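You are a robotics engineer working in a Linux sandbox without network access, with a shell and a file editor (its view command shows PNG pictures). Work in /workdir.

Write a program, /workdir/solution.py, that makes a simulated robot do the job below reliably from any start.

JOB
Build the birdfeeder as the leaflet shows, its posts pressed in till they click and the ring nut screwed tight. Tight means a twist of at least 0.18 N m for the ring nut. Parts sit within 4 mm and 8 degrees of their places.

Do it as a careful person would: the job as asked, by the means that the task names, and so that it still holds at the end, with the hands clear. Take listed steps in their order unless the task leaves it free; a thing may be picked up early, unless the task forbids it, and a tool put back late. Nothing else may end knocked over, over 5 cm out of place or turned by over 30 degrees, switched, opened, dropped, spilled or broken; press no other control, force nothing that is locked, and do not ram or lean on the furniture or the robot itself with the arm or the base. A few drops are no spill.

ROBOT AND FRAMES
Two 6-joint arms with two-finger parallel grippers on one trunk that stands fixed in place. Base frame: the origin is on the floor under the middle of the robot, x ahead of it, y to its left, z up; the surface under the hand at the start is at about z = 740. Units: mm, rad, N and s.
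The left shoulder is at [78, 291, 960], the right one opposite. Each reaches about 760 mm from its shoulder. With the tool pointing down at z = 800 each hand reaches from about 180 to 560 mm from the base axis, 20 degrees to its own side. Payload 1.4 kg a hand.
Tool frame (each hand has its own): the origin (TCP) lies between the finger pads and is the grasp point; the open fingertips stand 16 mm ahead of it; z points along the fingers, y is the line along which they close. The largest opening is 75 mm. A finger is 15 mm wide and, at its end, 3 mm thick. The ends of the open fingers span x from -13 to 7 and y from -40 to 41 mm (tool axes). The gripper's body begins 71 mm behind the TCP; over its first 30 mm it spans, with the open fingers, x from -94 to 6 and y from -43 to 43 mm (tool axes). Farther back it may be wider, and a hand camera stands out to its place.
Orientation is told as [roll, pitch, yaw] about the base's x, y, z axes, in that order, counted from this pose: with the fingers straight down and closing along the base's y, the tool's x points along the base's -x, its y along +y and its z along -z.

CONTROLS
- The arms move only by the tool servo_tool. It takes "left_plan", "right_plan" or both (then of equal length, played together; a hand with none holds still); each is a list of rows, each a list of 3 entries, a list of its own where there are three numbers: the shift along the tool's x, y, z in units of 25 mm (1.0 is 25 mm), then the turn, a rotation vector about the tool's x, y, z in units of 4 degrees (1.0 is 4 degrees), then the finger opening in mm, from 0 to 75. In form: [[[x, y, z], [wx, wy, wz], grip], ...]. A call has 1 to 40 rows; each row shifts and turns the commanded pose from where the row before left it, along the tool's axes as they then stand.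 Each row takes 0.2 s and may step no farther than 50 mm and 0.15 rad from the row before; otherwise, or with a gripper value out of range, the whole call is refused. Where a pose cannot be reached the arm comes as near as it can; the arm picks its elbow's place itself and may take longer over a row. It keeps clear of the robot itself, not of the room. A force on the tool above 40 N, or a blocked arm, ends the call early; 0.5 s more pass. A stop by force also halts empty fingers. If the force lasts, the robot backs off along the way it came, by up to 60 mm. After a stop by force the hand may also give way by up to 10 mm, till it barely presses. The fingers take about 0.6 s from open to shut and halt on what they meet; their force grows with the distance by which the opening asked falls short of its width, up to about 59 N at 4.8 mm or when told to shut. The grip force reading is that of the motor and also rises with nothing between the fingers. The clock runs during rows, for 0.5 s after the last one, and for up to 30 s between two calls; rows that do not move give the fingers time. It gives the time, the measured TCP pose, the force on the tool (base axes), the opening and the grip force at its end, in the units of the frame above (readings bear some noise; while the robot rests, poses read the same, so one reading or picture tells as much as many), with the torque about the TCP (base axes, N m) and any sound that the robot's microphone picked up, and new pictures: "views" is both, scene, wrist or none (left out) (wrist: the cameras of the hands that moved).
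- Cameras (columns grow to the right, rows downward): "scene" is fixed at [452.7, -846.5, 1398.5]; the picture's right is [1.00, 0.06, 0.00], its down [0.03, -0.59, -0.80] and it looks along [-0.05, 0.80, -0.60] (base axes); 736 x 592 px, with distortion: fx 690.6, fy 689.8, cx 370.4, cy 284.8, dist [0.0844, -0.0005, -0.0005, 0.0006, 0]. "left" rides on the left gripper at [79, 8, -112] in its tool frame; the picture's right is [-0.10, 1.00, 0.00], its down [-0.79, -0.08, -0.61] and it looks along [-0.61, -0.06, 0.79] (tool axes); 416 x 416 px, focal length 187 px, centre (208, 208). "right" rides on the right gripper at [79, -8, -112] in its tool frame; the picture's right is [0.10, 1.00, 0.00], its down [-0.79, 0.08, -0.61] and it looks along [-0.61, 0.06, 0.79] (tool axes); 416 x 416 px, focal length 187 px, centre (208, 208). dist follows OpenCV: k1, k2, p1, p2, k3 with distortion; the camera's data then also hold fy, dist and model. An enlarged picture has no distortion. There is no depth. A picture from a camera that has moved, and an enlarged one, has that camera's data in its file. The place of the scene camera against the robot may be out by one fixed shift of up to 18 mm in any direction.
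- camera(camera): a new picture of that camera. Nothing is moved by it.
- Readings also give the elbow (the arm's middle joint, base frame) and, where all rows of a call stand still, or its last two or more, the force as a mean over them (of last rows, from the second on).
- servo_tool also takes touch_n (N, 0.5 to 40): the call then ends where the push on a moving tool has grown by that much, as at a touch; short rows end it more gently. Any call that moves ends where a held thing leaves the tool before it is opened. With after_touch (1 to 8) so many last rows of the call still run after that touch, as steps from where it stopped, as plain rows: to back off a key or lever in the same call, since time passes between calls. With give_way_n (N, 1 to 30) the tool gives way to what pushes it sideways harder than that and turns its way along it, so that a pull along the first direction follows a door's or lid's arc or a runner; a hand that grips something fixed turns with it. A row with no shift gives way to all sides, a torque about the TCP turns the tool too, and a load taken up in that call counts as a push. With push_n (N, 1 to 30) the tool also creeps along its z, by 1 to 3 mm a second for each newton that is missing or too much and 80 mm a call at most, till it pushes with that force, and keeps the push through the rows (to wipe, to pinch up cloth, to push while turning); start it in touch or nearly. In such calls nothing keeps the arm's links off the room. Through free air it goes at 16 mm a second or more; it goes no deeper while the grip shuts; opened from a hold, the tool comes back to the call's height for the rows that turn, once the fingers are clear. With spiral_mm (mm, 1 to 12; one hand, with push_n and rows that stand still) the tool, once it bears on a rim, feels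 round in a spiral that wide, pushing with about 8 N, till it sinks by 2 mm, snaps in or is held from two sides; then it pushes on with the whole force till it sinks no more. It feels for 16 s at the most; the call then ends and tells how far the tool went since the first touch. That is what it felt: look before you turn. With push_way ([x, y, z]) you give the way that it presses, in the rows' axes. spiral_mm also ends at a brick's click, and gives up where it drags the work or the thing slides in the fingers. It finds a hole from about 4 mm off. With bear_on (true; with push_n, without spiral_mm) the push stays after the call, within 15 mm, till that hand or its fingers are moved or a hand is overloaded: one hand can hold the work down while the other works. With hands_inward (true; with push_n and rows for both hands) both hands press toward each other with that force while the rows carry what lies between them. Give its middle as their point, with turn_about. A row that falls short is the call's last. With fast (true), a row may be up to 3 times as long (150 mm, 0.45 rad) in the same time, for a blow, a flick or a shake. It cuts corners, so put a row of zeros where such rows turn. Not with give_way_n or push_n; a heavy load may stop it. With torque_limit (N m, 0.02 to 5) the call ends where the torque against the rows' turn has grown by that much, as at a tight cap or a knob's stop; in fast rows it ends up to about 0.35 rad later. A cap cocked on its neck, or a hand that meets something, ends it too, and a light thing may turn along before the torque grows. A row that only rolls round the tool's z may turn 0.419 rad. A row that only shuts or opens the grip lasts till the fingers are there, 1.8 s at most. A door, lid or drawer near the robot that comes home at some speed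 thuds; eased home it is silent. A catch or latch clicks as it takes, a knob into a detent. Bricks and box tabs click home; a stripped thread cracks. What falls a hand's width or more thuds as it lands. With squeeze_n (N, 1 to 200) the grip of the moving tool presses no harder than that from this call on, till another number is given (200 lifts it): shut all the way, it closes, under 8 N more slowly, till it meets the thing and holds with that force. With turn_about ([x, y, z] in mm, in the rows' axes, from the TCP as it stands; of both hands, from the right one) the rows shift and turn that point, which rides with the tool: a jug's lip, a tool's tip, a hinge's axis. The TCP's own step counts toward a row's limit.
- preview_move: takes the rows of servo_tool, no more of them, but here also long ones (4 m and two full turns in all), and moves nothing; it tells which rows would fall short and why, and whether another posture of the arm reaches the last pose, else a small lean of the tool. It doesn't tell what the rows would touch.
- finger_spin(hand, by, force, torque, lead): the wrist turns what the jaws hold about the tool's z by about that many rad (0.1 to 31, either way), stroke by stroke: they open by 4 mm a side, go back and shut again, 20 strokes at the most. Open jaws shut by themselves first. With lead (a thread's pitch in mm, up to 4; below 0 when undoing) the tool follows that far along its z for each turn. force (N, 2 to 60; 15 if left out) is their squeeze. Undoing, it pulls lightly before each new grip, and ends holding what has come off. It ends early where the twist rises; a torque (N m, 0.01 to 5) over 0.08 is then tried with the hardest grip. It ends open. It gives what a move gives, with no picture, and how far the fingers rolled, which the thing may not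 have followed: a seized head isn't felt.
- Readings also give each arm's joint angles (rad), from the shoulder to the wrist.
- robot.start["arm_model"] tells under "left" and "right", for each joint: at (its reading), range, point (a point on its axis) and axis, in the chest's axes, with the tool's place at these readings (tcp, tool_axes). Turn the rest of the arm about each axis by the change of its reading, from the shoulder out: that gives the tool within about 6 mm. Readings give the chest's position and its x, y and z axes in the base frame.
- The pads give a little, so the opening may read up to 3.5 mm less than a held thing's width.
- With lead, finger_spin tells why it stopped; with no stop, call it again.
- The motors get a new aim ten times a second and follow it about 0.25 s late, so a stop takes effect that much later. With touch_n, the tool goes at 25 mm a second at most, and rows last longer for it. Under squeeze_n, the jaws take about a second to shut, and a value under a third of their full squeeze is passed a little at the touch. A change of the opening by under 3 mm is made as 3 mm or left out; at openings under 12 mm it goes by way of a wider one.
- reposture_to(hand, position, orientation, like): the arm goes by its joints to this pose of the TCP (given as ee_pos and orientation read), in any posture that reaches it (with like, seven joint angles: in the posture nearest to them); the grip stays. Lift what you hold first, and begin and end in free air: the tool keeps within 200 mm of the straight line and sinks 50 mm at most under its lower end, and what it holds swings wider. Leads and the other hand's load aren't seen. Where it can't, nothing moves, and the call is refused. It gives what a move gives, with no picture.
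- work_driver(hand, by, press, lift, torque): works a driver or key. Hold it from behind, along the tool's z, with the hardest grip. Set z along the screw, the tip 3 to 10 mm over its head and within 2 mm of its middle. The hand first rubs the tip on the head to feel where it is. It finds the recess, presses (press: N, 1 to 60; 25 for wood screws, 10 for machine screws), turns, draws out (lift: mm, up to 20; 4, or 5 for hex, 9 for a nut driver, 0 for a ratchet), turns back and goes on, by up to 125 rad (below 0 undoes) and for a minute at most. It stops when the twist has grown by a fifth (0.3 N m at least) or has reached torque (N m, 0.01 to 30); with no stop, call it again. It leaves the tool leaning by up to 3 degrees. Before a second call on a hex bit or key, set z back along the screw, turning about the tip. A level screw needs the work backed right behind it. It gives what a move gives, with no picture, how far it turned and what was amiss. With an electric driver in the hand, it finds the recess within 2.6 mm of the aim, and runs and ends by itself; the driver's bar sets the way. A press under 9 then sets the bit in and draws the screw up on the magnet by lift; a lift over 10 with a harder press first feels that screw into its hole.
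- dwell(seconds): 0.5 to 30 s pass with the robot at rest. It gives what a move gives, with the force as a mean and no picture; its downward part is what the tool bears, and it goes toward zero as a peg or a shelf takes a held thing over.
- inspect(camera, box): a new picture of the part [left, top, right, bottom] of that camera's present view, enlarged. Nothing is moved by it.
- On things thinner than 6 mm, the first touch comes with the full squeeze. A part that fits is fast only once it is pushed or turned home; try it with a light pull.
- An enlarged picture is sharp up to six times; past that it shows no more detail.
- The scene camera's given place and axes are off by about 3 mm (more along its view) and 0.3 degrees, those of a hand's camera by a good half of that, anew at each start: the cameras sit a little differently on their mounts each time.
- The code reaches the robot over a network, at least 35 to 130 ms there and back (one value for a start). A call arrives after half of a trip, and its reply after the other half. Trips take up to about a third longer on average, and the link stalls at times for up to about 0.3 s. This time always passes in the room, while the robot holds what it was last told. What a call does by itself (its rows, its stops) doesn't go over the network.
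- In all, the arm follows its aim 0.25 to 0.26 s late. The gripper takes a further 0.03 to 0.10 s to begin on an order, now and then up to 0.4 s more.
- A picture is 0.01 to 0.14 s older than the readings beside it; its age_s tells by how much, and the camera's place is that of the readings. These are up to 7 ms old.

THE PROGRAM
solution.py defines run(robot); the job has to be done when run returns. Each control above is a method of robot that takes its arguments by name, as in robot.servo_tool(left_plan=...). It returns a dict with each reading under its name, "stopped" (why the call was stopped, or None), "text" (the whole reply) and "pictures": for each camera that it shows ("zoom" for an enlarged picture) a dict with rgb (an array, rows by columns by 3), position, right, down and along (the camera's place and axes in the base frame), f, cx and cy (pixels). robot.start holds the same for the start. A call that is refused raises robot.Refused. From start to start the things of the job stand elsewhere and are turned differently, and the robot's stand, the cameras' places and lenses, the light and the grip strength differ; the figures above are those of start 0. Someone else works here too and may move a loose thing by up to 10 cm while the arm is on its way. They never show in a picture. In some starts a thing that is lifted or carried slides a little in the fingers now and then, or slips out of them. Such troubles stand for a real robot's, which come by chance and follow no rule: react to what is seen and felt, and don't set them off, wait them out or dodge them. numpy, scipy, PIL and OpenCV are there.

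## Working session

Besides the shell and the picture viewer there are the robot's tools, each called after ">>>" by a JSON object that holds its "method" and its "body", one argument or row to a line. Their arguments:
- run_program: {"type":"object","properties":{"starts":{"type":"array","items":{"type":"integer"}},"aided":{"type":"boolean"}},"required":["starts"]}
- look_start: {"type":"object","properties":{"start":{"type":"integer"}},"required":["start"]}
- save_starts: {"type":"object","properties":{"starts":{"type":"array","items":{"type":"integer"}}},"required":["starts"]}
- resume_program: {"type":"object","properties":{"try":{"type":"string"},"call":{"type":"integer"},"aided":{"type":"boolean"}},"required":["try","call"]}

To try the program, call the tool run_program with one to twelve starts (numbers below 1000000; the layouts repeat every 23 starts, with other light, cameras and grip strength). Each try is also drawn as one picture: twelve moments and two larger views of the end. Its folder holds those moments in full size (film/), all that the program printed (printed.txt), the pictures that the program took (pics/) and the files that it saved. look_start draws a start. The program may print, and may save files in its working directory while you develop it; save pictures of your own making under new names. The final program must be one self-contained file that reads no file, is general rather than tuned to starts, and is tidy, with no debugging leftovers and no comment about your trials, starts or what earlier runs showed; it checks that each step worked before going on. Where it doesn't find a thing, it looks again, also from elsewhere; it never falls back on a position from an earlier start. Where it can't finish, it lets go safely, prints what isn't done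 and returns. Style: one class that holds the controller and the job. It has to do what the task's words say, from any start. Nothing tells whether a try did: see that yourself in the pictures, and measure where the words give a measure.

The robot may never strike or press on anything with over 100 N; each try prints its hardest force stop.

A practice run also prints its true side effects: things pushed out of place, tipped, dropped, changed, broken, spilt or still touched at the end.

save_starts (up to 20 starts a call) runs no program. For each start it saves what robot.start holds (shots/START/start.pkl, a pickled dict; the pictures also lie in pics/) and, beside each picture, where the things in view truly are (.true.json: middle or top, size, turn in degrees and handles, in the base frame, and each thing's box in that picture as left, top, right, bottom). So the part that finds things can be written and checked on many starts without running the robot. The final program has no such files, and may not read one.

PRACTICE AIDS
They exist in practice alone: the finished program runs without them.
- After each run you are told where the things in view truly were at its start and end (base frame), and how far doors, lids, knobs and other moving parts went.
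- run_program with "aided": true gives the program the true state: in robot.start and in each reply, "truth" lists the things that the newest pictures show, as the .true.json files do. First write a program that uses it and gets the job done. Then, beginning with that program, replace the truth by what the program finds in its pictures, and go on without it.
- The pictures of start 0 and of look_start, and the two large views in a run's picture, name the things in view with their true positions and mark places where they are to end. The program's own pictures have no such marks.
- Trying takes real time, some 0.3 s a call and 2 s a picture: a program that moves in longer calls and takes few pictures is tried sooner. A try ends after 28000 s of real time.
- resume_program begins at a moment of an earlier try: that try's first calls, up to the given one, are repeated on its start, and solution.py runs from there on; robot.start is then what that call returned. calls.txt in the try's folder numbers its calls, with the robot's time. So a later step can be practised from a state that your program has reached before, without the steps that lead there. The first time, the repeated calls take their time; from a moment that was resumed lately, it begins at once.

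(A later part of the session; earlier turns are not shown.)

```bash
cd /workdir && cat src/e_class.py
```

```text
# ---------------------------------------------------------------- the job

class GivenUp(Exception):
    pass


class Builder:
    """Moves the arms, keeps track of the parts and builds the feeder. A step that fails raises RuntimeError."""

    def __init__(self, robot):
        self.robot, self.reading = robot, robot.start
        self.random = np.random.default_rng(0)
        self.things, self.glimpses, self.flaws, self.arms = [], [], [], []
        self.task = self.datum = None
        self.clicks = self.failures = 0
        for name, side in (('left', 1), ('right', -1)):
            arm = Record(name=name, side=side, plain=arm_model(side), model=arm_model(side), opening=75.0,
                         load=None, parked=False, free_height=TABLE, table=None, sightings=[])
            arm.aim = arm.read = read_pose(robot.start, name)
            arm.mount = arm.first_mount = arm.told_mount = inv(arm.read) @ camera_pose(robot.start['pictures'][name])
            self.arms.append(arm)

    # ------------------------------------------------------------ where things are

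    def note(self, reply):
        self.reading = reply
        self.clicks += 'snap' in reply.get('heard', '')
        for arm in self.arms:
            arm.read = read_pose(reply, arm.name)

    def joints(self, arm):
        return joints_for(arm.plain, arm.read)

    def tool(self, arm):
        return links(arm.model, self.joints(arm))[3]

    def width(self, arm):
        return self.reading[arm.name + '_width']

    def carried(self, arm, *without):
        """Balls that cover the hand and its load, in the tool's frame."""
        balls = hand_balls(arm.side, max(self.width(arm), arm.opening))
        if arm.load is None or any(arm.load is thing for thing in without):
            return balls
        return np.vstack([balls, placed_balls(inv(arm.load.grip), balls_of(SHAPES[arm.load.kind]))])

    def balls(self, arm, *without):
        return arm_balls(arm.model, self.joints(arm), self.carried(arm, *without))

    def other(self, arm):
        return self.arms[arm is self.arms[0]]

    def free_arm(self, point):
        """The arm on the point's side, unless it has a load."""
        arm = self.arms[int(point[1] < 0)]
        return self.other(arm) if arm.load else arm

    def all_of(self, kind):
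        return [thing for thing in self.things if thing.kind == kind and not thing.lost]

    @property
    def base(self):
        return self.things[0]

    def missing(self):
        return [kind for kind, count in COUNTS.items() if len(self.all_of(kind)) < count]

    def add(self, kind, where, holder=None):
        """Notes a thing that was found, which may be one that had been lost."""
        lost = [thing for thing in self.things if thing.kind == kind and thing.lost]
        if lost:
            lost[0].holder = None
            return self.move(lost[0], where)
        thing = Record(kind=kind, pose=where, holder=holder, grip=None, lost=False)
        self.things.insert(0 if kind == 'base' else len(self.things), thing)
        for part, places in RACK_PLACES.items() if kind == 'rack' else ():
            for place in places:
                self.add(part, where @ place, thing)

    def move(self, thing, where):
        """Notes that a thing, with all that it holds, stands at where."""
        for part in self.things:
            if part.holder is thing:
                part.pose = where @ inv(thing.pose) @ part.pose
        thing.pose, thing.lost = where, False

    def standing(self, *without):
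        """The things that stand about, as (shape, pose)."""
        return [(SHAPES[thing.kind], thing.pose) for thing in self.things
                if thing.grip is None and not thing.lost and not (thing.holder or thing).lost
                and not any(thing is other for other in without)]

    def screens(self, *without):
        """What may hide things from a camera."""
        return self.standing(*without) + [(CHEST, np.eye(4))]

    def whole(self, thing):
        """A thing's shape together with the parts that stand firmly in it, and all of these things."""
        parts = [part for part in self.things if part.holder is thing]
        kinds = [part.kind for part in parts]
        if 'roof' in kinds:
            return CAPPED_CROWN if 'washer' in kinds else CROWN, [thing] + [part for part in parts if part.kind != 'nut']
        parts = [part for part in parts if part.kind in ('post', 'frame') or thing.kind == 'rack']
        return joined(SHAPES[thing.kind], *((SHAPES[part.kind], inv(thing.pose) @ part.pose) for part in parts)), [thing] + parts

    def expected(self, kind):
        """The shape that a missing thing of this kind should show."""
        lost = [thing for thing in self.things if thing.kind == kind and thing.lost]
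        return self.whole(lost[0])[0] if lost else FULL_RACK if kind == 'rack' else SHAPES[kind]

    def obstacles(self, arm=None, *without):
        """What the arms must keep clear of; for one arm, the other arm too."""
        shapes = [shape for kind, shape in UNSEEN.items() if not self.all_of(kind)]
        lost = [(SHAPES[thing.kind], thing.pose) for thing in self.things if thing.lost or (thing.holder or thing).lost]
        if arm:
            balls = self.balls(self.other(arm), *without)
            shapes.append(shape_of(*(lathe(x, y, z - r, z + r, r, r) for x, y, z, r in balls)))
        return self.screens(*without) + lost + [(shape, np.eye(4)) for shape in shapes]

    # ------------------------------------------------------------ moving

    def play(self, arm, aims, pace=48.0, **options):
        """Sends the hand through commanded poses, by at most pace mm a row. Returns whether it was stopped short."""
        poses, arm.parked = [arm.aim], False
        for aim in aims:
            start, step = poses[-1], gap(poses[-1], aim)
            count = int(max(norm(step[:3]) / pace, norm(step[3:]) / 0.14)) + 1
            poses += [nudged(start, step * k / count, start[:3, 3]) for k in range(1, count + 1)]
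        for first in range(0, len(poses) - 1, 40):
            part = np.array(poses[first:first + 41])
            rows = [[list(step[:3, 3] / 25), list(turn_of(step) / radians(4)), float(arm.opening)]
                    for step in inv(part[:-1]) @ part[1:]]
            self.note(self.robot.servo_tool(**{arm.name + '_plan': rows}, **options))
            arm.aim = part[-1]
            if self.reading['stopped'] or 'out of reach' in self.reading['text']:
                arm.aim = abreast(part[0], part[-1], arm.read) if "row's line" in self.reading['text'] else arm.read
                return True
        return False

    def glide(self, arm, aim, pace=20.0, **options):
        """Moves the commanded pose straight to aim."""
        return self.play(arm, [aim], pace, **options)

    def aim_for(self, arm, tool):
        return links(arm.plain, joints_for(arm.model, tool))[3]

    def reach(self, arm, tool, pace=20.0, **options):
        """Moves the hand straight to a true pose."""
        return self.glide(arm, self.aim_for(arm, tool), pace, **options)

    def creep(self, arm, step, rows=3):
        """Moves the commanded joints slowly by a step."""
        start = joints_for(arm.plain, arm.aim)
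        return self.play(arm, links(arm.plain, np.linspace(start, start + step, rows + 1)[1:])[3])

    def lack(self, arm, tool):
        return joints_for(arm.model, tool) - self.joints(arm)

    def step(self, arm, tool, rise=0.0, gain=1.0):
        """Moves briskly to a true pose, making up for the arm's lag. The joints stick least if the
        hand is on its way down already, or else rises first."""
        if norm((arm.aim - arm.read)[:3, 3]) > 20:
            raise RuntimeError('the %s hand is held back' % arm.name)
        aim = links(arm.plain, joints_for(arm.plain, arm.aim) + gain * self.lack(arm, tool))[3]
        change = gap(arm.aim, shift(z=rise) @ aim)
        if norm(change[:3]) > 35 or norm(change[3:]) > 0.1:
            self.glide(arm, shift(z=max(rise, 8)) @ aim, 12)
        if self.play(arm, [shift(z=height) @ aim for height in ((rise, rise, rise / 2, 0) if rise else (0,))]):
            raise RuntimeError('the %s hand met something' % arm.name)

    def travel(self, arm, tool):
        """Takes the hand and its load to a true pose, round whatever is in the way. As the robot takes
        only shifts, the note of its commanded pose is then drawn a little toward the reading."""
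        corners = route(arm.model, self.joints(arm), joints_for(arm.model, tool), self.carried(arm),
                        self.obstacles(arm), self.random)
        if corners is None:
            raise RuntimeError('there is no free way for the %s hand' % arm.name)
        aims = links(arm.plain, np.vstack([np.linspace(a, b, 200) for a, b in zip(corners, corners[1:])]))[3]
        steps = inv(aims[:-1]) @ aims[1:]
        effort = np.maximum(norm(steps[:, :3, 3], axis=1) / 36, norm(turn_of(steps), axis=1) / 0.125)
        effort = np.r_[0, np.cumsum(effort)]
        to_corner = np.abs(effort[:, None] - np.r_[effort[::200], effort[-1]]).min(1)
        rows = np.r_[0, np.cumsum(np.diff(effort) / np.minimum(0.25 + 0.75 * to_corner[1:], 1))]
        picks = np.searchsorted(rows, np.linspace(0, rows[-1], int(rows[-1]) + 2)[1:]).clip(0, len(aims) - 1)
        slack, arm.free_height = gap(arm.aim, aims[0]), TABLE
        if norm(slack[:3]) > 8 or norm(slack[3:]) > 0.02:
            self.glide(arm, aims[0])
        if self.play(arm, aims[np.r_[picks, -1]]):
            raise RuntimeError('the %s arm was stopped on its way' % arm.name)
        arm.free_height = tool[2, 3]
        if not arm.load:
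            arm.aim = nudged(arm.aim, gap(arm.aim, arm.read) / 4, arm.aim[:3, 3])

    def set_fingers(self, arm, opening, squeeze=200):
        arm.opening = opening
        self.play(arm, [arm.aim], squeeze_n=squeeze)

    def park(self, arm):
        if not arm.parked:
            self.travel(arm, parking(arm.side))
            arm.parked = True

    # ------------------------------------------------------------ looking

    def look(self, arm, points=None):
        """A picture from the hand's camera, enlarged round the points if any are given."""
        if points is None:
            picture = self.robot.camera(camera=arm.name)['pictures'][arm.name]
        else:
            spots = pixels(self.lens(arm), points).clip(0, PICTURE)
            half = np.clip(np.ptp(spots, axis=0).max() / 2 + 4, PICTURE / 12, PICTURE / 2)
            middle = ((spots.min(0) + spots.max(0)) / 2).clip(half, PICTURE - half)
            box = np.r_[middle - half, middle + half].clip(0, PICTURE)
            picture = self.robot.inspect(camera=arm.name, box=[float(side) for side in box])['pictures']['zoom']
        arm.read = camera_pose(picture) @ inv(arm.told_mount)
        own, other = placed_balls(self.tool(arm), hand_balls(arm.side, self.width(arm))), self.other(arm)
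        return view_of(picture, self.tool(arm) @ arm.mount, np.vstack([own, self.balls(other, other.load)]))

    def lens(self, arm):
        whole = self.robot.start['pictures'][arm.name]
        return Record(camera=self.tool(arm) @ arm.mount, f=whole['f'], centre=(whole['cx'], whole['cy']))

    def look_at(self, arm, kind, poses, margin):
        """An enlarged picture of a thing that has one of these poses, give or take the margin."""
        corners = np.vstack(hulls(FULL_RACK if kind == 'rack' else SHAPES[kind]))
        if kind == 'base':
            corners = corners[corners[:, 2] <= RIM]
        corners = carry(np.array(poses), corners).reshape(-1, 3)
        return self.look(arm, np.vstack([corners + (margin * i, margin * j, 0) for i, j in CORNERS]))

    def gazes(self, arm, point, distances, tilts=range(-10, 40, 15), asides=(0,), alone=False):
        """Free poses from which the hand's camera has the point above the fingertips, the nearest first.
        If alone, the other arm is left out of account."""
        azimuth = np.arctan2(point[1] - 300 * arm.side, point[0] - 60)
        heading, tilt, far, aside = np.array(list(product(radians(range(-80, 81, 20)), radians(tilts),
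                                                          distances, asides))).T
        seen = arm.mount[:3, 3] + far[:, None] * unit(np.outer(aside, (0, 1, 0)) + (-0.24, 0, 0.97))
        tools = shift(*point) @ pointing(azimuth + heading, tilt) @ shift(*-seen.T)
        eyes = (tools @ arm.mount)[:, :3, 3]
        good = merit(arm.model, tools, 75, self.obstacles(None if alone else arm) + [(LEAFLET, np.eye(4))], 25) > 20
        good &= tools[:, 2, 3] > TABLE + 100
        for shape, where in self.screens(*self.all_of('base')):
            if shape.high[2] > 100:
                unhidden = good & ~hidden(shape, carry(inv(where), point), carry(inv(where), eyes), 6)
                good = unhidden if unhidden.any() else good
        tools = tools[good]
        return tools[np.argsort(norm((joints_for(arm.model, tools) - self.joints(arm)) * LEVERS, axis=1))]

    def face(self, arm, point, distances, variety=1):
        """Brings the empty hand to look at a point, from one of so many poses. Returns whether it can."""
        tools = self.gazes(arm, point, distances)[:variety]
        if len(tools):
            arm.opening = 75.0
            self.travel(arm, self.random.choice(tools))
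        return len(tools) > 0

    def patches(self, view, table, kind):
        """Guesses at things of this kind in the view, apart from the things that are known."""
        masks, free = colours(view, table)
        known = np.zeros(free.shape, np.uint8)
        for shape, where in self.standing():
            for corners in hulls(shape) if shape is not SHAPES['rack'] or kind in ('nut', 'washer') else ():
                spots = pixels(view, carry(where, corners)).clip(-2000, 2000)
                cv2.fillConvexPoly(known, cv2.convexHull(np.int32(spots)), 1)
        known = cv2.dilate(known, np.ones((int(view.f / 45) | 1,) * 2, np.uint8)) > 0
        solids = hulls(self.expected(kind))[{'rack': slice(1, None), 'perch': slice(3)}.get(kind, slice(None))]
        return guesses(view, masks[kind] & ~known, free & ~known, solids, attitudes(kind)) if solids else []

    def identify(self, arm, kind, guesses):
        """Looks closely at the guesses for a patch. Returns the fit if such a thing truly is there."""
        view = self.look_at(arm, kind, [guess.pose for guess in guesses], 12)
        patches = self.patches(view, arm.table, kind)
        if not patches:
            return None
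        starts = [option.pose for option in patches[0]]
        if kind == 'base':
            starts = starts[0] @ yaws(360, 90)
        shape, views = self.expected(kind), [shadowless(view) if kind == 'nut' else view]
        depth, tilt = {'nut': (3, 10), 'base': (10, 3), 'rack': (10, 3)}.get(kind, (4, 1.5))
        spread = (12, 12, depth, tilt, tilt, 8)
        found = max((fit(views, shape, start, spread, self.screens(), 14, reaches=FAR) for start in starts),
                    key=lambda result: result.count * result.quality ** 2)
        if kind in UNSEEN and found.quality < 0.8 and patches[0][0].score > 0.5:
            found = max((locate(views, shape, start, spread, self.screens(), shape.middle, 45) for start in starts),
                        key=lambda result: result.count * result.quality ** 2)
        found.score = patches[0][0].score
        middle, eye = carry(found.pose, SHAPES[kind].middle), view.camera[:3, 3]
        score, quality = {'nut': (0.6, 0.45), 'base': (0.3, 0.72), 'rack': (0.3, 0.72)}.get(kind, (0.3, 0.62))
        likely = found.score > score and found.quality > quality
        apart = clearance(np.r_[middle, 0][None, None], self.standing())[0] > 1
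        if not (likely and apart and within_reach(middle) and found.count > len(shape.edges) / 4):
            return None
        again = any(kind == other and norm(middle - spot) < 12 and norm(eye - place) > 60
                    for other, spot, place in self.glimpses)
        self.glimpses.append((kind, middle, eye))
        return found if again or kind in UNSEEN or found.score * found.quality > 0.5 else None

    def scan(self, arm, kinds):
        """Adds the things of these kinds that the hand's camera can make out from where it is."""
        view = self.look(arm)
        arm.table = table_tint(view)
        for kind in kinds:
            for options in self.patches(view, arm.table, kind)[:COUNTS[kind] + 1]:
                middle = carry(options[0].pose, SHAPES[kind].middle)
                near = norm((middle - view.camera[:3, 3])[:2]) < 1.7 * (view.camera[2, 3] - TABLE)
                if kind in self.missing() and options[0].score > 0.25 and within_reach(middle) and near:
                    found = self.identify(arm, kind, options)
                    if found:
                        self.add(kind, found.pose)
        return view

    def search(self, kinds, near=(400, 0)):
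        """Looks over the table, beginning near a place, till no thing of these kinds is missing."""
        spots = [np.array([x, y, TABLE]) for x in (240, 400, 560, 700) for y in range(-525, 526, 150)]
        for variety in (1, 30):
            unseen = list(spots)
            while unseen and set(kinds) & set(self.missing()):
                unseen.sort(key=lambda spot: norm(spot[:2] - near))
                spot = unseen.pop(0)
                arm = self.free_arm(spot)
                self.park(self.other(arm))
                if self.face(arm, spot, (270, 320, 380, 450), variety):
                    view = self.scan(arm, [kind for kind in self.missing() if kind in kinds])
                    unseen = [spot for spot in unseen if norm(spot - view.camera[:3, 3]) > 400 or not in_sight(
                        view, spot + [(70 * i, 70 * j, 40) for i, j in CORNERS], self.standing()).all()]
        return not set(kinds) & set(self.missing())

    # ------------------------------------------------------------ calibrating

    def calibrate_mount(self, arm):
        """Finds the camera's true place on the hand from its view of the fingers."""
        tool = self.tool(arm)
        view = self.look(arm, carry(tool, [(7, -48, 16), (7, 48, 16), (7, 0, -30)]))
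        view.camera, view.balls = arm.mount, view.balls[:0]
        found = fit([view], fingers_shape(self.width(arm)), np.eye(4), (3, 3, 3, 0.15, 0.15, 0.15),
                    search=14, anchor=np.zeros(3), reaches=FAR)
        if found.quality > 0.75:
            arm.mount = arm.first_mount = inv(found.pose) @ arm.mount
        return found.quality > 0.75

    def calibrate(self, arm, landmark, count):
        """Finds how the arm truly stands against its readings, from views of a thing on the table."""
        self.park(self.other(arm))
        shape = SHAPES[landmark.kind]
        sightings, tried = [], [self.joints(arm)]
        while len(sightings) < count and len(tried) < 3 * count:
            middle = carry(landmark.pose, (*shape.middle[:2], 20))
            tools = self.gazes(arm, middle, (250, 300, 360), range(-10, 60, 15))
            if not len(tools):
                break
            joints = joints_for(arm.model, tools)
            novelty = norm((joints[:, None] - tried) * (1, 1, 1, 1, 1, 0.5), axis=2).min(1)
            choice = (novelty - np.linspace(0, 0.3, len(tools))).argmax() if len(tried) > 1 else 0
            self.travel(arm, tools[choice])
            tried.append(joints[choice])
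            view = self.look_at(arm, landmark.kind, [landmark.pose], 15 if sightings or arm.sightings else 40)
            found = locate([view], shape, landmark.pose, (20, 20, 20, 4, 4, 4), self.standing(landmark), shape.middle,
                           15 if sightings else 50, 0.7)
            if found.quality < 0.5:
                self.refind(landmark, arm)
            if found.quality < 0.7 or found.count < len(shape.edges) / 3:
                continue
            spread = 0.5 if landmark is self.base else 1.2
            sightings.append((self.joints(arm), inv(view.camera) @ found.pose, len(arm.sightings), spread))
            model, mount, misses = calibration(arm.side, arm.first_mount, arm.sightings + sightings, self.datum)
            if misses[len(arm.sightings):].max() > 4.5 * spread:
                sightings = []
                self.move(landmark, level(found.pose))
            else:
                arm.model, arm.mount = model, mount
                self.move(landmark, level(self.tool(arm) @ mount @ sightings[-1][1]))
        arm.sightings += sightings
        return len(sightings) == count

    def refind(self, thing, arm):
        """Looks for a thing that isn't where it was."""
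        thing.lost = True
        self.scan(arm, [thing.kind])
        if not self.search([thing.kind], thing.pose[:2, 3]):
            raise RuntimeError('the %s cannot be found' % thing.kind)

    def strayed(self, thing):
        """Looks all over the table for a thing that can't be made out in its place. Returns whether it lies there."""
        thing.lost = True
        try:
            self.search([thing.kind], thing.pose[:2, 3])
            return not thing.lost
        finally:
            thing.lost = False

    def find_base(self, arm):
        """Finds the feeder anew from afar, in case it has been moved."""
        shape, parts = self.whole(self.base)
        for variety in (1, 10, 30, 30):
            if self.face(arm, carry(self.base.pose, (0, 0, 60)), (330, 400, 470), variety):
                view = self.look(arm, carry(self.base.pose, padded(np.array([(0, 0, 60)]), 170)))
                found = locate([view], shape, level(self.base.pose), (40, 40, 4, 1.3, 1.3, 12), self.screens(*parts),
                               shape.middle, 110, 0.72)
                if found.quality > 0.72 and found.count > 80:
                    return self.move(self.base, found.pose)
            self.park(self.other(arm))
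        self.strayed(self.base)

    def survey(self):
        """Finds the parts, and calibrates both arms against the base."""
        self.datum = None
        for arm in self.arms:
            arm.model, arm.mount, arm.sightings = arm.plain, arm.first_mount, []
            self.park(arm)
            for heading in (0.8, -0.3, 1.2):
                if self.calibrate_mount(arm):
                    break
                self.travel(arm, shift(250, 440 * arm.side, 1030) @ pointing(heading * arm.side, 0.1))
        if not self.search(['base', 'rack']):
            raise RuntimeError('the base and the rack cannot be found')
        left, right = self.arms
        for arm in (right, left):
            if not self.calibrate(arm, self.base, 7):
                raise RuntimeError('the base cannot be seen well')
            if arm is right:
                self.datum = self.base.pose
        self.park(left)
        self.find_base(right)
        if norm(gap(self.datum, self.base.pose)[:2]) > 6:
            raise RuntimeError('the base was moved while the arms were being calibrated')
        self.calibrate(right, self.all_of('rack')[0], 3)
        self.search(['frame', 'roof'], (450, 400))
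        for thing in (self.all_of('frame') + self.all_of('roof'))[:1]:
            self.calibrate(self.free_arm(thing.pose[:3, 3]), thing, 3)
        self.search(COUNTS, (300, 500))
```

```bash
cd /workdir && cat src/d_plan.py src/b_models.py
```

```text
# ---------------------------------------------------------------- planning

HOVER, STROKE_OPENING, TWIST = 50, 50.0, 0.36
PAD = np.array(list(product(np.linspace(-6, 7, 14), np.linspace(-6, 16, 23))))
ROUND = radians(np.arange(0, 360, 15))
TILTS = radians([-35, -25, -12, 0, 12, 24, 35, 45, 55, 65, 78, 90])


def pinch(point, headings, width, depth, cost=0.0, lean=0.0, slope=0.0, upward=(-2, 2), rough=False):
    """Ways to close the fingers on a point of a part, along lines with these headings and this slope.
    Fingers that come with a lean roll the part square to themselves. upward bounds the rise of the tool's x
    in the part's frame. A rough pinch is only good for laying the part elsewhere."""
    return [Record(point=np.array(point, float), width=width, depth=depth, cost=cost, lean=lean, upward=upward,
                   rough=rough, across=unit(np.array([cos(a), sin(a), slope]))) for a in headings]


def kind_of(pinches, turns, mouth, clear=0.0, drop=0.0, throat=4.0, play=0.4, berth=0.0):
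    """How a part is held, and the turns that leave it alike. Heights above its seat: where it meets
    its guide, where it is clear of the feeder, and from where it may slide home by itself. play is how many
    degrees it may roll between the pads, and berth the least opening with which the fingers rise clear of it."""
    return Record(pinches=sum(pinches, []), turns=about(2, np.array(turns)), mouth=mouth,
                  clear=max(clear, mouth), drop=drop, inside=mouth - throat, play=play, berth=berth)


QUARTERS, HALVES, ACROSS = ROUND[::6], ROUND[::12], ROUND[6::12]
SEAT = Record(cone=FLOOR, post=FLOOR, pane=FLOOR + 15, cup=FLOOR, perch=FLOOR, frame=FLOOR + POST_SHOULDER,
              roof=FLOOR + POST_SHOULDER + 6, washer=206.5, nut=217.2)
WASHER_TOP = SEAT.washer + 5
ROD_END = shape_of(lathe(0, 0, SEAT.washer, ROD_TOP - 0.8, 2.72, 2.72, 30))
CROWN = joined(shape_of(lathe(0, 0, SEAT.washer, ROD_TOP, 2.72, 2.72, 14), circle(0, 0, ROD_TOP, 2.2, 8)),
               (SHAPES['roof'], shift(z=SEAT.roof)))
CAPPED_CROWN = joined(CROWN, (SHAPES['washer'], shift(z=SEAT.washer)))
KINDS = {
    'cone': kind_of([pinch((0, 0, 34.5), ROUND, 18, 7)], ROUND, ROD_TOP - SEAT.cone, drop=130),
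    'post': kind_of([pinch((0, 0, 112), QUARTERS, 18, 13), pinch((0, 0, 131.3), ROUND, 10, 4.6, 3)],
                    QUARTERS, SOCKET_TOP - SEAT.post),
    'pane': kind_of([pinch((x, 0, 96), ACROSS, 3, 12, abs(x) / 20) for x in (-28, -14, 0, 14, 28)]
                    + [pinch((x, 0, z), ACROSS, 3, 12, 3) for x in (-28, 28) for z in (66, 81)], HALVES,
                    FLOOR + POST_TOP - SEAT.pane, drop=70, throat=14.5),
    'cup': kind_of([pinch((0, 0, 25), ROUND, 39, 9), pinch((0, 0, 25), ROUND, 39, 6, 2)],
                   ROUND, RIM - SEAT.cup, throat=12, play=1.5),
    'perch': kind_of([pinch((x, 0, 36), ACROSS, 12, 8, abs(x) / 20 + 12 * abs(sin(2 * lean)), lean)
                      for x in (-40, -20, 0, 20, 40) for lean in radians([0, 14, -14, 28, -28])]
                     + [pinch((15 * i, 0, 36), [0], 12, 5.2, slope=1e3 * j) for i, j in CORNERS],
                     HALVES, RIM - SEAT.perch),
    'frame': kind_of([pinch((44.5 * cos(a) - x * sin(a), 44.5 * sin(a) + x * cos(a), 6), HALVES + a, 29, 5,
                            abs(x) / 10) for a in QUARTERS for x in (-14, 0, 14)],
                     QUARTERS, POST_TOP - POST_SHOULDER, ROD_TOP - SEAT.frame),
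    'roof': kind_of([pinch((0, 0, 56.5), ROUND, 29, 9)], QUARTERS, ROD_TOP - SEAT.roof, throat=12, play=3),
    'washer': kind_of([pinch((0, 0, 2.5), ROUND, 26, 2.5)], ROUND, ROD_TOP - SEAT.washer),
    'nut': kind_of([pinch((0, 0, 7), ROUND, 17.7, 6.5, upward=(0.5, 2)), pinch((0, 0, EYE + 3), ACROSS, 6.2, 9),
                    pinch((0, 0, 2.5), ROUND, 17.7, 5.5, 1, upward=(-2, -0.5), rough=True)]
                   + [pinch((0, 0, EYE), HALVES, 28.8, 6, 6 + 8 * abs(slope), slope=slope, rough=True)
                      for slope in (-0.75, -0.55, -0.3, 0, 0.3, 0.55, 0.75)],
                   ROUND, ROD_TOP - SEAT.nut, throat=3, play=1.5, berth=STROKE_OPENING),
}


def seats(kind):
    """Where the parts of a kind belong, in the base's frame."""
    places = {'post': [about(2, a) @ shift(45, 45) for a in QUARTERS],
              'pane': [about(2, a) @ shift(0, 45) for a in QUARTERS],
              'perch': [about(2, a) @ shift(0, 107) for a in QUARTERS],
              'cup': [shift(79 * k, -79) for k in SIGNS]}.get(kind, [np.eye(4)])
    return [place @ shift(z=getattr(SEAT, kind)) for place in places]


def pad_poses(below, above):
    """Tool poses, one for each tilt, whose pads reach so far below the origin and lie evenly about it."""
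    frames = about(1, pi - TILTS)
    ahead, up = (frames[:, k, (0, 2)] @ PAD.T for k in (0, 2))
    lowest = up.min(1)
    touching = up <= lowest[:, None] + below + above
    return shift(-(ahead * touching).sum(1) / touching.sum(1), 0, -lowest - below) @ frames


def ways_to_take(kind, where, rough=False):
    """Tool poses for taking a part that lies at where, with the fingertips kept above the table,
    and the grips that come of them; both in the part's frame."""
    rows = []
    for way in KINDS[kind].pinches:
        point, across = carry(where, way.point), where[:3, :3] @ way.across
        if abs(across[2]) < 0.135 and way.rough <= rough:
            tools = pad_poses(min(way.depth, point[2] - TABLE - 0.8), way.depth)
            square_on = inv(where) @ shift(*point) @ about(2, np.arctan2(-across[0], across[1]))
            rows += [(pick, grip, way.width, way.cost + abs(tilt - 0.15) * 2)
                     for pick, grip, tilt in zip(square_on @ about(0, way.lean) @ tools, square_on @ tools, TILTS)
                     if way.upward[0] < grip[2, 0] < way.upward[1]]
    picks, grips, widths, costs = (np.array([row[k] for row in rows], float) for k in range(4))
    return Record(picks=picks.reshape(-1, 4, 4), grips=grips.reshape(-1, 4, 4), widths=widths, costs=costs)


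def clearance(balls, obstacles, enough=30.0):
    """For each set of balls, how near it comes to the table or to a (shape, pose) obstacle."""
    points, radii = balls[..., :3].reshape(-1, 3), balls[..., 3].ravel()
    room = np.minimum(points[:, 2] - radii - TABLE + np.where(radii < 5, 10, 0), enough)
    for shape, where in obstacles:
        reach = np.abs(where[:3, :3]) @ (shape.high - shape.low) / 2 + enough
        near = np.arange(len(points))
        for axis, middle in zip((1, 0, 2), carry(where, shape.middle)[[1, 0, 2]]):
            near = near[np.abs(points[near, axis] - middle) < reach[axis] + radii[near]]
        if len(near):
            room[near] = np.minimum(room[near], distance(shape, carry(inv(where), points[near])) - radii[near])
    return room.reshape(balls.shape[:-1]).min(-1)


def merit(model, tools, openings, obstacles, enough=7.0):
    """How well the arm can stand at tool poses: up to enough, and -inf where it can't."""
    rows = np.c_[tools.reshape(-1, 16), np.broadcast_to(openings, tools.shape[:-2]).ravel()]
    joints = joints_for(model, tools.reshape(-1, 4, 4))
    spare, out = leeway(joints), np.full(len(rows), -np.inf)
    usable = np.flatnonzero(spare > 0.09)
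    _, first, same = np.unique(np.round(rows[usable] @ np.sqrt(np.arange(2, 19)), 5),
                               return_index=True, return_inverse=True)
    first = usable[first]
    for opening in np.unique(rows[first, 16]):
        chosen = first[rows[first, 16] == opening]
        for part in np.array_split(chosen, len(chosen) // 300 + 1):
            out[part] = clearance(arm_balls(model, joints[part], hand_balls(model.side, opening)), obstacles, enough)
    out[usable] = out[first][same]
    stretch = np.maximum(norm(rows[:, (3, 7)] - model.root[:2, 3], axis=1) - 400, 0)
    out = np.where(out > 1, out - 16 * np.maximum(0.3 - spare, 0) - 0.012 * stretch, -np.inf)
    return out.reshape(tools.shape[:-2])


def opening_for(width):
    return np.clip(width + 12.0, 25, 75)


def headroom(kind, where, tools):
    """How far tool poses must be raised for the fingertips to be clear above the part."""
    tips = carry(tools, [(7, 0, 16), (-6, 0, 16)])[..., 2].min(-1)
    return carry(where, np.vstack(hulls(SHAPES[kind])))[:, 2].max() + 7 - tips


def pick_merits(model, ways, kind, where, obstacles):
    """How well the arm can take a part that lies at where, and lift it, in each of the ways."""
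    tools, openings = where @ ways.picks, opening_for(ways.widths)
    value = merit(model, tools, openings, obstacles + [(SHAPES[kind], where)], 4) + 3
    for heights in np.linspace(0, np.maximum(headroom(kind, where, tools) + 15, HOVER), 4):
        good = np.isfinite(value)
        value[good] = np.minimum(value[good], merit(model, (shift(z=heights) @ tools)[good], openings[good], obstacles))
    eyes = (shift(z=HOVER) @ tools @ shift(79, 0, -112))[:, :3, 3]
    return value - ways.costs - 6 * hidden(CHEST, carry(where, SHAPES[kind].middle), eyes, 8)


def place_merits(model, grips, widths, goals, obstacles, kind=None):
    """For each grip and goal, the merit of coming down to it, and the height to let go at.
    The goals are the seats of a kind of part, or else places on the table."""
    hover, drop, berth = (KINDS[kind].clear + 20, KINDS[kind].drop, KINDS[kind].berth) if kind else (HOVER, 0, 0)
    tools = goals[None] @ grips[:, None]
    openings = np.broadcast_to(np.maximum(widths[:, None] + 7.0, berth), tools.shape[:2])
    value = np.full(tools.shape[:2], np.inf)
    best, release = -value, np.zeros_like(value)
    for height in np.linspace(hover, 0, int(hover // 14) + 2):
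        good = value > -np.inf
        value[good] = np.minimum(value[good], merit(model, shift(z=height) @ tools[good], openings[good], obstacles))
        if height <= drop:
            better = value - height / 10 > best
            best[better], release[better] = value[better] - height / 10, height
    return best, release


def widest_stroke(model, foot, obstacles):
    """The worth of the best clockwise stroke round the ring of the nut on the rod, and its tool poses from the nut's foot."""
    tools = yaws(360, 5)[::-1, None] @ shift(z=EYE) @ pad_poses(8, 8)
    value = np.minimum(*(merit(model, shift(*foot + (0, 0, z)) @ tools, STROKE_OPENING, obstacles) for z in (0, 8)))
    value = np.minimum.accumulate([np.roll(value, -k, 0) for k in range(31)]) + np.arange(31)[:, None, None]
    length, first, tilt = np.unravel_index(value.argmax(), value.shape)
    return value.max(), np.roll(tools[:, tilt], -first, 0)[:length + 1]


def parking(side):
    return shift(250, 440 * side, 1030) @ pointing(0.4 * side, 0.25)


def route(model, start, goal, tool_balls, obstacles, random):
    """Corner points of a way through the joints' space that keeps clear of things, or None."""
    def room(joints):
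        return clearance(arm_balls(model, joints, tool_balls), obstacles, 16)

    ends = np.array([start, goal])
    at_ends = room(ends)

    def clear(joints):
        away = norm((joints[:, None] - ends) * LEVERS, axis=2)
        return room(joints) >= np.minimum((at_ends - np.maximum(0.35 * at_ends, 1) + 0.12 * away).min(1), 15)

    def passable(a, b):
        return clear(np.linspace(a, b, int(norm((b - a) * LEVERS) / 9) + 2)).all()

    if passable(start, goal):
        return ends
    tools = links(model, ends)[3]
    nodes = [ends] + [joints_for(model, away) for step in (25, 60, 110, 170)
                      for away in (shift(z=step) @ tools, tools @ shift(z=-step))]
    nodes.append(joints_for(model, parking(model.side)))
    for count, spread in ((0, 0), (20, 60), (60, 100), (150, 150)):
        between = start + np.outer(random.uniform(-0.2, 1.2, count).clip(0, 1), goal - start) - (0, 0.25, 0.15, 0, 0, 0)
        nodes.append(between + random.normal(size=(count, 6)) * spread / np.maximum(LEVERS, 300))
        points = np.vstack(nodes)[2:].clip(LOW + 0.09, HIGH - 0.09)
        points = np.vstack([ends, points[clear(points)]])
        cost = norm((points[:, None] - points) * LEVERS, axis=2) + 20
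        proven = set()
        for _ in range(250):
            before = dijkstra(cost, indices=1, return_predecessors=True)[1]
            way = [0]
            while way[-1] > 1 or way == [0]:
                way.append(before[way[-1]])
            if way[-1] < 0:
                break
            for edge in zip(way, way[1:]):
                if edge not in proven and not passable(*points[list(edge)]):
                    cost[edge] = cost[edge[::-1]] = np.inf
                    cost[list(edge)] += 10
                    break
                proven.add(edge)
            else:
                return points[way]
    return None


# ---------------------------------------------------------------- shapes

SIGNS = (-1, 1)
CORNERS = list(product(SIGNS, SIGNS))


def line(start, end, count, radius=0.0, core=0.0):
    """Samples of a sharp edge or, given a radius, of a bar that is rounded about a square core."""
    start, end = np.array(start, float), np.array(end, float)
    return [('edges', (*point, *unit(end - start), radius, core))
            for point in np.linspace(start, end, count + 2)[1:-1]]


def circle(x, y, z, r, count):
    return [('edges', (x + r * cos(a), y + r * sin(a), z, -sin(a), cos(a), 0, 0, 0))
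            for a in np.arange(count) * 2 * pi / count]


def square(x, y, z, half, count):
    return sum((line((x - half, y + k * half, z), (x + half, y + k * half, z), count)
                + line((x + k * half, y - half, z), (x + k * half, y + half, z), count)
                for k in SIGNS), [])


def risers(x, y, foot, top, half_x, half_y, count):
    return sum((line((x + i * half_x, y + j * half_y, foot), (x + i * half_x, y + j * half_y, top), count)
                for i, j in CORNERS), [])


def block(x, y, foot, top, half_x, half_y):
    return [('blocks', (x, y, (foot + top) / 2, half_x, half_y, (top - foot) / 2))]


def lathe(x, y, foot, top, foot_r, top_r, count=0):
    """A solid of revolution, with so many samples on each side of its outline."""
    slope = (top_r - foot_r) / (top - foot)
    return [('lathes', (x, y, foot, top, foot_r, slope))] + [
        ('flanks', (x, y, z, foot_r + slope * (z - foot), slope, k))
        for z in np.linspace(foot, top, count + 2)[1:-1] for k in SIGNS]


def shape_of(*pieces):
    """Collects edges for fitting pictures and solids for hiding and for collisions."""
    rows = sum(pieces, [])
    shape = Record(**{name: np.array([row for kind, row in rows if kind == name], float).reshape(-1, width)
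                      for name, width in (('edges', 8), ('flanks', 6), ('blocks', 6), ('lathes', 6))})
    bounds = [(b[:3], b[3:]) for b in shape.blocks]
    for x, y, foot, top, r, slope in shape.lathes:
        r = max(r, r + slope * (top - foot))
        bounds.append((np.array([x, y, (foot + top) / 2]), np.array([r, r, (top - foot) / 2])))
    shape.low = np.min([middle - half for middle, half in bounds], 0)
    shape.high = np.max([middle + half for middle, half in bounds], 0)
    shape.middle = (shape.low + shape.high) / 2
    return shape


def joined(shape, *others):
    """One shape made of this one and of others, given as (shape, pose), that stand square on it."""
    pieces = []
    for part, where in ((shape, np.eye(4)),) + others:
        turn = where[:3, :3]
        pieces += [('edges', (*carry(where, e[:3]), *turn @ e[3:6], *e[6:])) for e in part.edges]
        pieces += [('flanks', (*carry(where, f[:3]), *f[3:])) for f in part.flanks]
        pieces += [('blocks', (*carry(where, b[:3]), *np.abs(turn) @ b[3:])) for b in part.blocks]
        pieces += [('lathes', (*carry(where, c[:3]), c[3] + where[2, 3], *c[4:])) for c in part.lathes]
    return shape_of(pieces)


def hulls(shape):
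    """Corner points of each of the shape's solids."""
    angles = np.arange(12) * pi / 6
    return [b[:3] + b[3:] * list(product(SIGNS, repeat=3)) for b in shape.blocks] + [
        np.vstack([np.c_[x + radius * cos(angles), y + radius * sin(angles), np.full(12, z)]
                   for z, radius in ((foot, r), (top, r + slope * (top - foot)))])
        for x, y, foot, top, r, slope in shape.lathes]


def balls_of(shape):
    """Balls that cover the shape, for when it is carried."""
    pitch = np.clip(np.prod(np.sort(shape.high - shape.low)[1:]) ** 0.5 / 7, 9, 24)
    counts = np.ceil((shape.high - shape.low) / pitch).astype(int)
    cell = (shape.high - shape.low) / counts
    points = shape.low + cell * (np.indices(counts).reshape(3, -1).T + 0.5)
    points = points[distance(shape, points) < 0.45 * pitch]
    return np.c_[points, np.full(len(points), 0.6 * cell.max())]


def distance(shape, points):
    """Signed distance from points in the shape's frame to its solids."""
    p = points[:, None]
    beyond = np.abs(p - shape.blocks[:, :3]) - shape.blocks[:, 3:]
    x, y, foot, top, r, slope = shape.lathes.T
    out, up, height = np.hypot(p[..., 0] - x, p[..., 1] - y) - r, p[..., 2] - foot, top - foot
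    nearest = np.clip((out * slope + up) / (1 + slope ** 2), 0, height)
    wall = np.hypot(out - slope * nearest, up - nearest)
    return np.c_[norm(np.maximum(beyond, 0), axis=-1) + np.minimum(beyond.max(-1), 0),
                 np.where(out > slope * np.clip(up, 0, height), wall, np.max([-up, up - height, -wall], 0))].min(1)


FLOOR, RIM, SOCKET_TOP, RING_TOP, ROD_TOP = 8.5, 24.0, 21.9, 16.1, 222.0
POST_SHOULDER, POST_TOP, PANE_TOP, EYE = 125.7, 136.0, 108.0, 28.0


def base_shape():
    pieces = [square(0, 0, RIM, 115, 36), square(0, 0, RIM, 99, 30), square(0, 0, 0.8, 115, 12),
              risers(0, 0, 0, RIM, 115, 115, 4), block(0, 0, 0, FLOOR, 115, 115),
              lathe(0, 0, FLOOR, 180, 2.95, 2.95, 28), lathe(0, 0, 180, ROD_TOP - 0.8, 2.95, 2.95, 24),
              circle(0, 0, ROD_TOP, 2.2, 16)]
    for k in SIGNS:
        pieces += [block(107 * k, 0, 0, RIM, 8, 115), block(0, 107 * k, 0, RIM, 115, 8),
                   circle(79 * k, -79, RING_TOP, 21.4, 24), circle(79 * k, -79, RING_TOP, 18.4, 24),
                   circle(79 * k, -79, FLOOR, 21.4, 12), lathe(79 * k, -79, FLOOR, RING_TOP, 21.4, 21.4)]
    for i, j in CORNERS:
        x, y = 45 * i, 45 * j
        pieces += [square(x, y, SOCKET_TOP, 13.4, 7), square(x, y, SOCKET_TOP, 9.4, 5),
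                   square(x, y, FLOOR, 13.4, 4), risers(x, y, FLOOR, SOCKET_TOP, 13.4, 13.4, 3),
                   block(x, y, 0, SOCKET_TOP, 13.4, 13.4),
                   circle(35 * i, 107 * j, RIM, 3.3, 8), circle(107 * j, 35 * i, RIM, 3.3, 8)]
    return shape_of(*pieces)


def post_shape(half=8.85, groove=2.05):
    pieces = [risers(0, 0, 1, POST_SHOULDER, half, half, 16), square(0, 0, 0, half, 10),
              risers(0, 0, 15, POST_SHOULDER, groove, half, 7),
              risers(0, 0, 15, POST_SHOULDER, half, groove, 7), block(0, 0, 0, POST_SHOULDER, half, half),
              square(0, 0, 15, half, 4), lathe(0, 0, POST_SHOULDER, POST_TOP, 5, 5, 3), circle(0, 0, POST_TOP, 4.5, 16)]
    for i, j in CORNERS:
        corner = (i * half, j * half, POST_SHOULDER)
        pieces += [line((i * groove, j * half, POST_SHOULDER), corner, 3),
                   line((i * half, j * groove, POST_SHOULDER), corner, 3)]
    return shape_of(*pieces)


def pane_shape(half=39.2, thick=1.4):
    return shape_of(block(0, 0, 0, PANE_TOP, half, thick), risers(0, 0, 0, PANE_TOP, half, thick, 22),
                    *(line((-half, k * thick, z), (half, k * thick, z), 18)
                      for k in SIGNS for z in (0, PANE_TOP)))


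def perch_shape(half=52, thick=6, edge=4, bar=36.1, leg=3):
    core, end = thick - edge, half - thick
    pieces = [block(0, 0, bar - thick, bar + thick, end, core), block(0, 0, bar - core, bar + core, end, thick),
              block(0, 0, bar - 4.3, bar + 4.3, half - 2, 4.3), line((-end, 0, bar), (end, 0, bar), 30, edge, core)]
    for k in SIGNS:
        pieces += [lathe(35 * k, 0, 0, bar - thick, leg, leg, 9), circle(35 * k, 0, 0, leg, 10),
                   line((k * end, -core, bar), (k * end, core, bar), 3, edge, core),
                   line((k * end, 0, bar - core), (k * end, 0, bar + core), 3, edge, core)]
    return shape_of(*pieces)


def frame_shape(outer=59, inner=30.1, top=12):
    middle, half = (outer + inner) / 2, (outer - inner) / 2
    return shape_of(risers(0, 0, 0, top, outer, outer, 3),
                    *(square(0, 0, z, outer, 24) + square(0, 0, z, inner, 12) for z in (0.3, top)),
                    *(block(k * middle, 0, 0, top, half, outer) + block(0, k * middle, 0, top, outer, half)
                      for k in SIGNS),
                    *(circle(45 * i, 45 * j, top, 5.5, 14) for i, j in CORNERS))


def roof_shape(half=85, brim=6, eaves=11, knob=14.9, neck=46.2, top=66.3):
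    steps = [(z, half + (knob - half) * (z - eaves) / (neck - eaves)) for z in (eaves, 22, 34)]
    return shape_of(square(0, 0, brim, half, 30), square(0, 0, eaves, half, 30),
                    *(block(0, 0, brim, z, a, a) for z, a in steps), lathe(0, 0, eaves, neck, half, knob),
                    block(0, 0, 0, brim, 29, 29), lathe(0, 0, neck, top, knob, knob, 8),
                    circle(0, 0, top, knob, 30), circle(0, 0, top, 3.5, 16), circle(0, 0, neck, knob, 12))


def cup_shape(foot=16.6, rim=19.6, top=25.6):
    return shape_of(circle(0, 0, top, rim, 40), circle(0, 0, top + 1, rim - 1.6, 16), circle(0, 0, 0, foot, 30),
                    lathe(0, 0, 0, top, foot, rim, 10), lathe(0, 0, top, top + 1, rim, rim - 1.6))


def barrel_pieces(radius=8.87, length=12.9):
    return [lathe(0, 0, 0, length, radius, radius, 8), lathe(0, 0, length, length + 4, radius, 6, 2),
            circle(0, 0, 0, radius, 28), circle(0, 0, length, radius, 12), circle(0, 0, 0, 3.9, 10)]


def nut_shape(eye=EYE, ring=11.7, wire=3.3):
    pieces = barrel_pieces()
    for a in np.arange(32) * pi / 16:
        x, z = ring * cos(a), eye + ring * sin(a)
        pieces += [[('edges', (x, 0, z, -sin(a), 0, cos(a), wire, 0))]]
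    for a in np.arange(12) * pi / 6:
        z = eye + ring * sin(a)
        pieces += [block(ring * cos(a), 0, z - 2, z + 2, 2, wire - 0.5)]
    return shape_of(*pieces)


def rack_shape(near=-233, far=26, half=135, top=18):
    corners = [(near, -half), (far, -half), (far, half), (near, half)]
    return shape_of(block((near + far) / 2, 0, 0, top, (far - near) / 2, half),
                    *(circle(x, y, top, 3.3, 6) for x in (-211, -161) for y in (-105, -35, 35, 105)),
                    *(line((*corners[k - 1], z), (*corners[k], z), 30) for k in range(4) for z in (0.5, top)))


def fingers_shape(opening):
    pieces = [block(-44, 0, -86, -62, 50, 46)]
    for k in SIGNS:
        tip, heel, root, crest, knee, top = ((x, k * (opening / 2 + y), z) for x, y, z in (
            (5.7, 0.2, 14.6), (-7.3, 0.2, 14.6), (-44.4, 2, -28.1),
            (5.7, 2.9, 13.6), (5.6, 7.6, -12.1), (5.6, 23.7, -50.1)))
        pieces += [line(tip, heel, 6), line(heel, root, 20), line(crest, knee, 14), line(knee, top, 20),
                   line(tip, (*crest[:2], tip[2]), 3)]
    return shape_of(*pieces)


SHAPES = {
    'base': base_shape(), 'rack': rack_shape(), 'post': post_shape(), 'pane': pane_shape(),
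    'perch': perch_shape(), 'frame': frame_shape(), 'roof': roof_shape(), 'nut': nut_shape(), 'cup': cup_shape(),
    'cone': shape_of(circle(0, 0, 0, 30, 40), circle(0, 0, 2.85, 30, 40), circle(0, 0, 42, 9, 24),
                     circle(0, 0, 42, 3.66, 16), lathe(0, 0, 0, 2.85, 30, 30),
                     lathe(0, 0, 2.85, 26, 30, 9, 10), lathe(0, 0, 26, 42, 9, 9, 8)),
    'washer': shape_of(circle(0, 0, 5, 13, 40), circle(0, 0, 0, 13, 40), circle(0, 0, 5, 3.54, 20),
                       lathe(0, 0, 0, 5, 13, 13, 2)),
}
BARREL = shape_of(*barrel_pieces())
CHEST = shape_of(block(0, 0, 770, 872, 168, 470), block(-60, 0, 870, 1900, 110, 90), block(0, 0, 1400, 1900, 200, 200),
                 *(lathe(60, 300 * k, 850, 1000, 75, 75) for k in SIGNS))
LEAFLET = shape_of(block(800, 0, TABLE, 880, 190, 350), block(830, 0, TABLE, 1020, 150, 350))
UNSEEN = {'base': shape_of(block(560, 0, TABLE, TABLE + ROD_TOP, 280, 280)),
          'rack': shape_of(block(550, 0, TABLE, TABLE + POST_TOP, 300, 700))}
RACK_PLACES = {'post': [shift(0, y, 4) for y in (105, 35, -35, -105)],
               'pane': [shift(x, y, 4) @ about(2, pi / 2) for x in (-109, -57) for y in (62, -62)]}
FULL_RACK = joined(SHAPES['rack'], *((SHAPES[kind], place) for kind in RACK_PLACES for place in RACK_PLACES[kind]))

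COUNTS = dict(base=1, rack=1, roof=1, frame=1, cone=1, cup=2, perch=4, washer=1, nut=1, post=4)


def yaws(span, pitch):
    return about(2, radians(np.arange(0, span, pitch)))


def attitudes(kind):
    """The ways in which a loose thing may rest on the table, each with the turns that differ."""
    if kind == 'nut':
        rests = [shift(z=z) @ about(0, lean) @ about(2, roll) @ shift(z=-18) for z, lean, roll
                 in ((8.7, pi / 2, -0.5), (8.7, pi / 2, 0), (8.7, pi / 2, 0.5), (12.4, 1.36, pi / 2))]
        return [yaws(360, 15) @ rest for rest in rests] + [yaws(180, 30)]
    if kind == 'perch':
        return [yaws(180, 10)] + [yaws(180, 10) @ shift(z=6) @ about(0, 1.49 * k) @ shift(z=-36) for k in SIGNS]
    if kind == 'post':
        return [yaws(90, 15), yaws(360, 10) @ shift(z=8.85) @ about(0, pi / 2) @ shift(z=-68)]
    if kind == 'rack':
        return [about(2, radians(np.arange(-30, 31, 6)))]
    return [yaws(90, 9) if kind in ('base', 'roof', 'frame') else yaws(1, 1)]


def rested(kind, where):
    """The pose raised or lowered till the thing rests on the table; the nut also tips till it lies lowest."""
    axis, pivot = unit(np.cross(where[:3, 2], (0, 0, 1))), carry(where, (0, 0, 16))
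    poses = np.array([nudged(where, np.r_[0, 0, 0, axis * radians(angle)], pivot)
                      for angle in (range(-25, 26) if kind == 'nut' else [0])])
    lowest = carry(poses, np.vstack(hulls(SHAPES[kind])))[..., 2].min(1)
    return shift(z=TABLE - lowest.max()) @ poses[lowest.argmax()]


def within_reach(point):
    return 150 < point[0] < 800 and abs(point[1]) < 650
```

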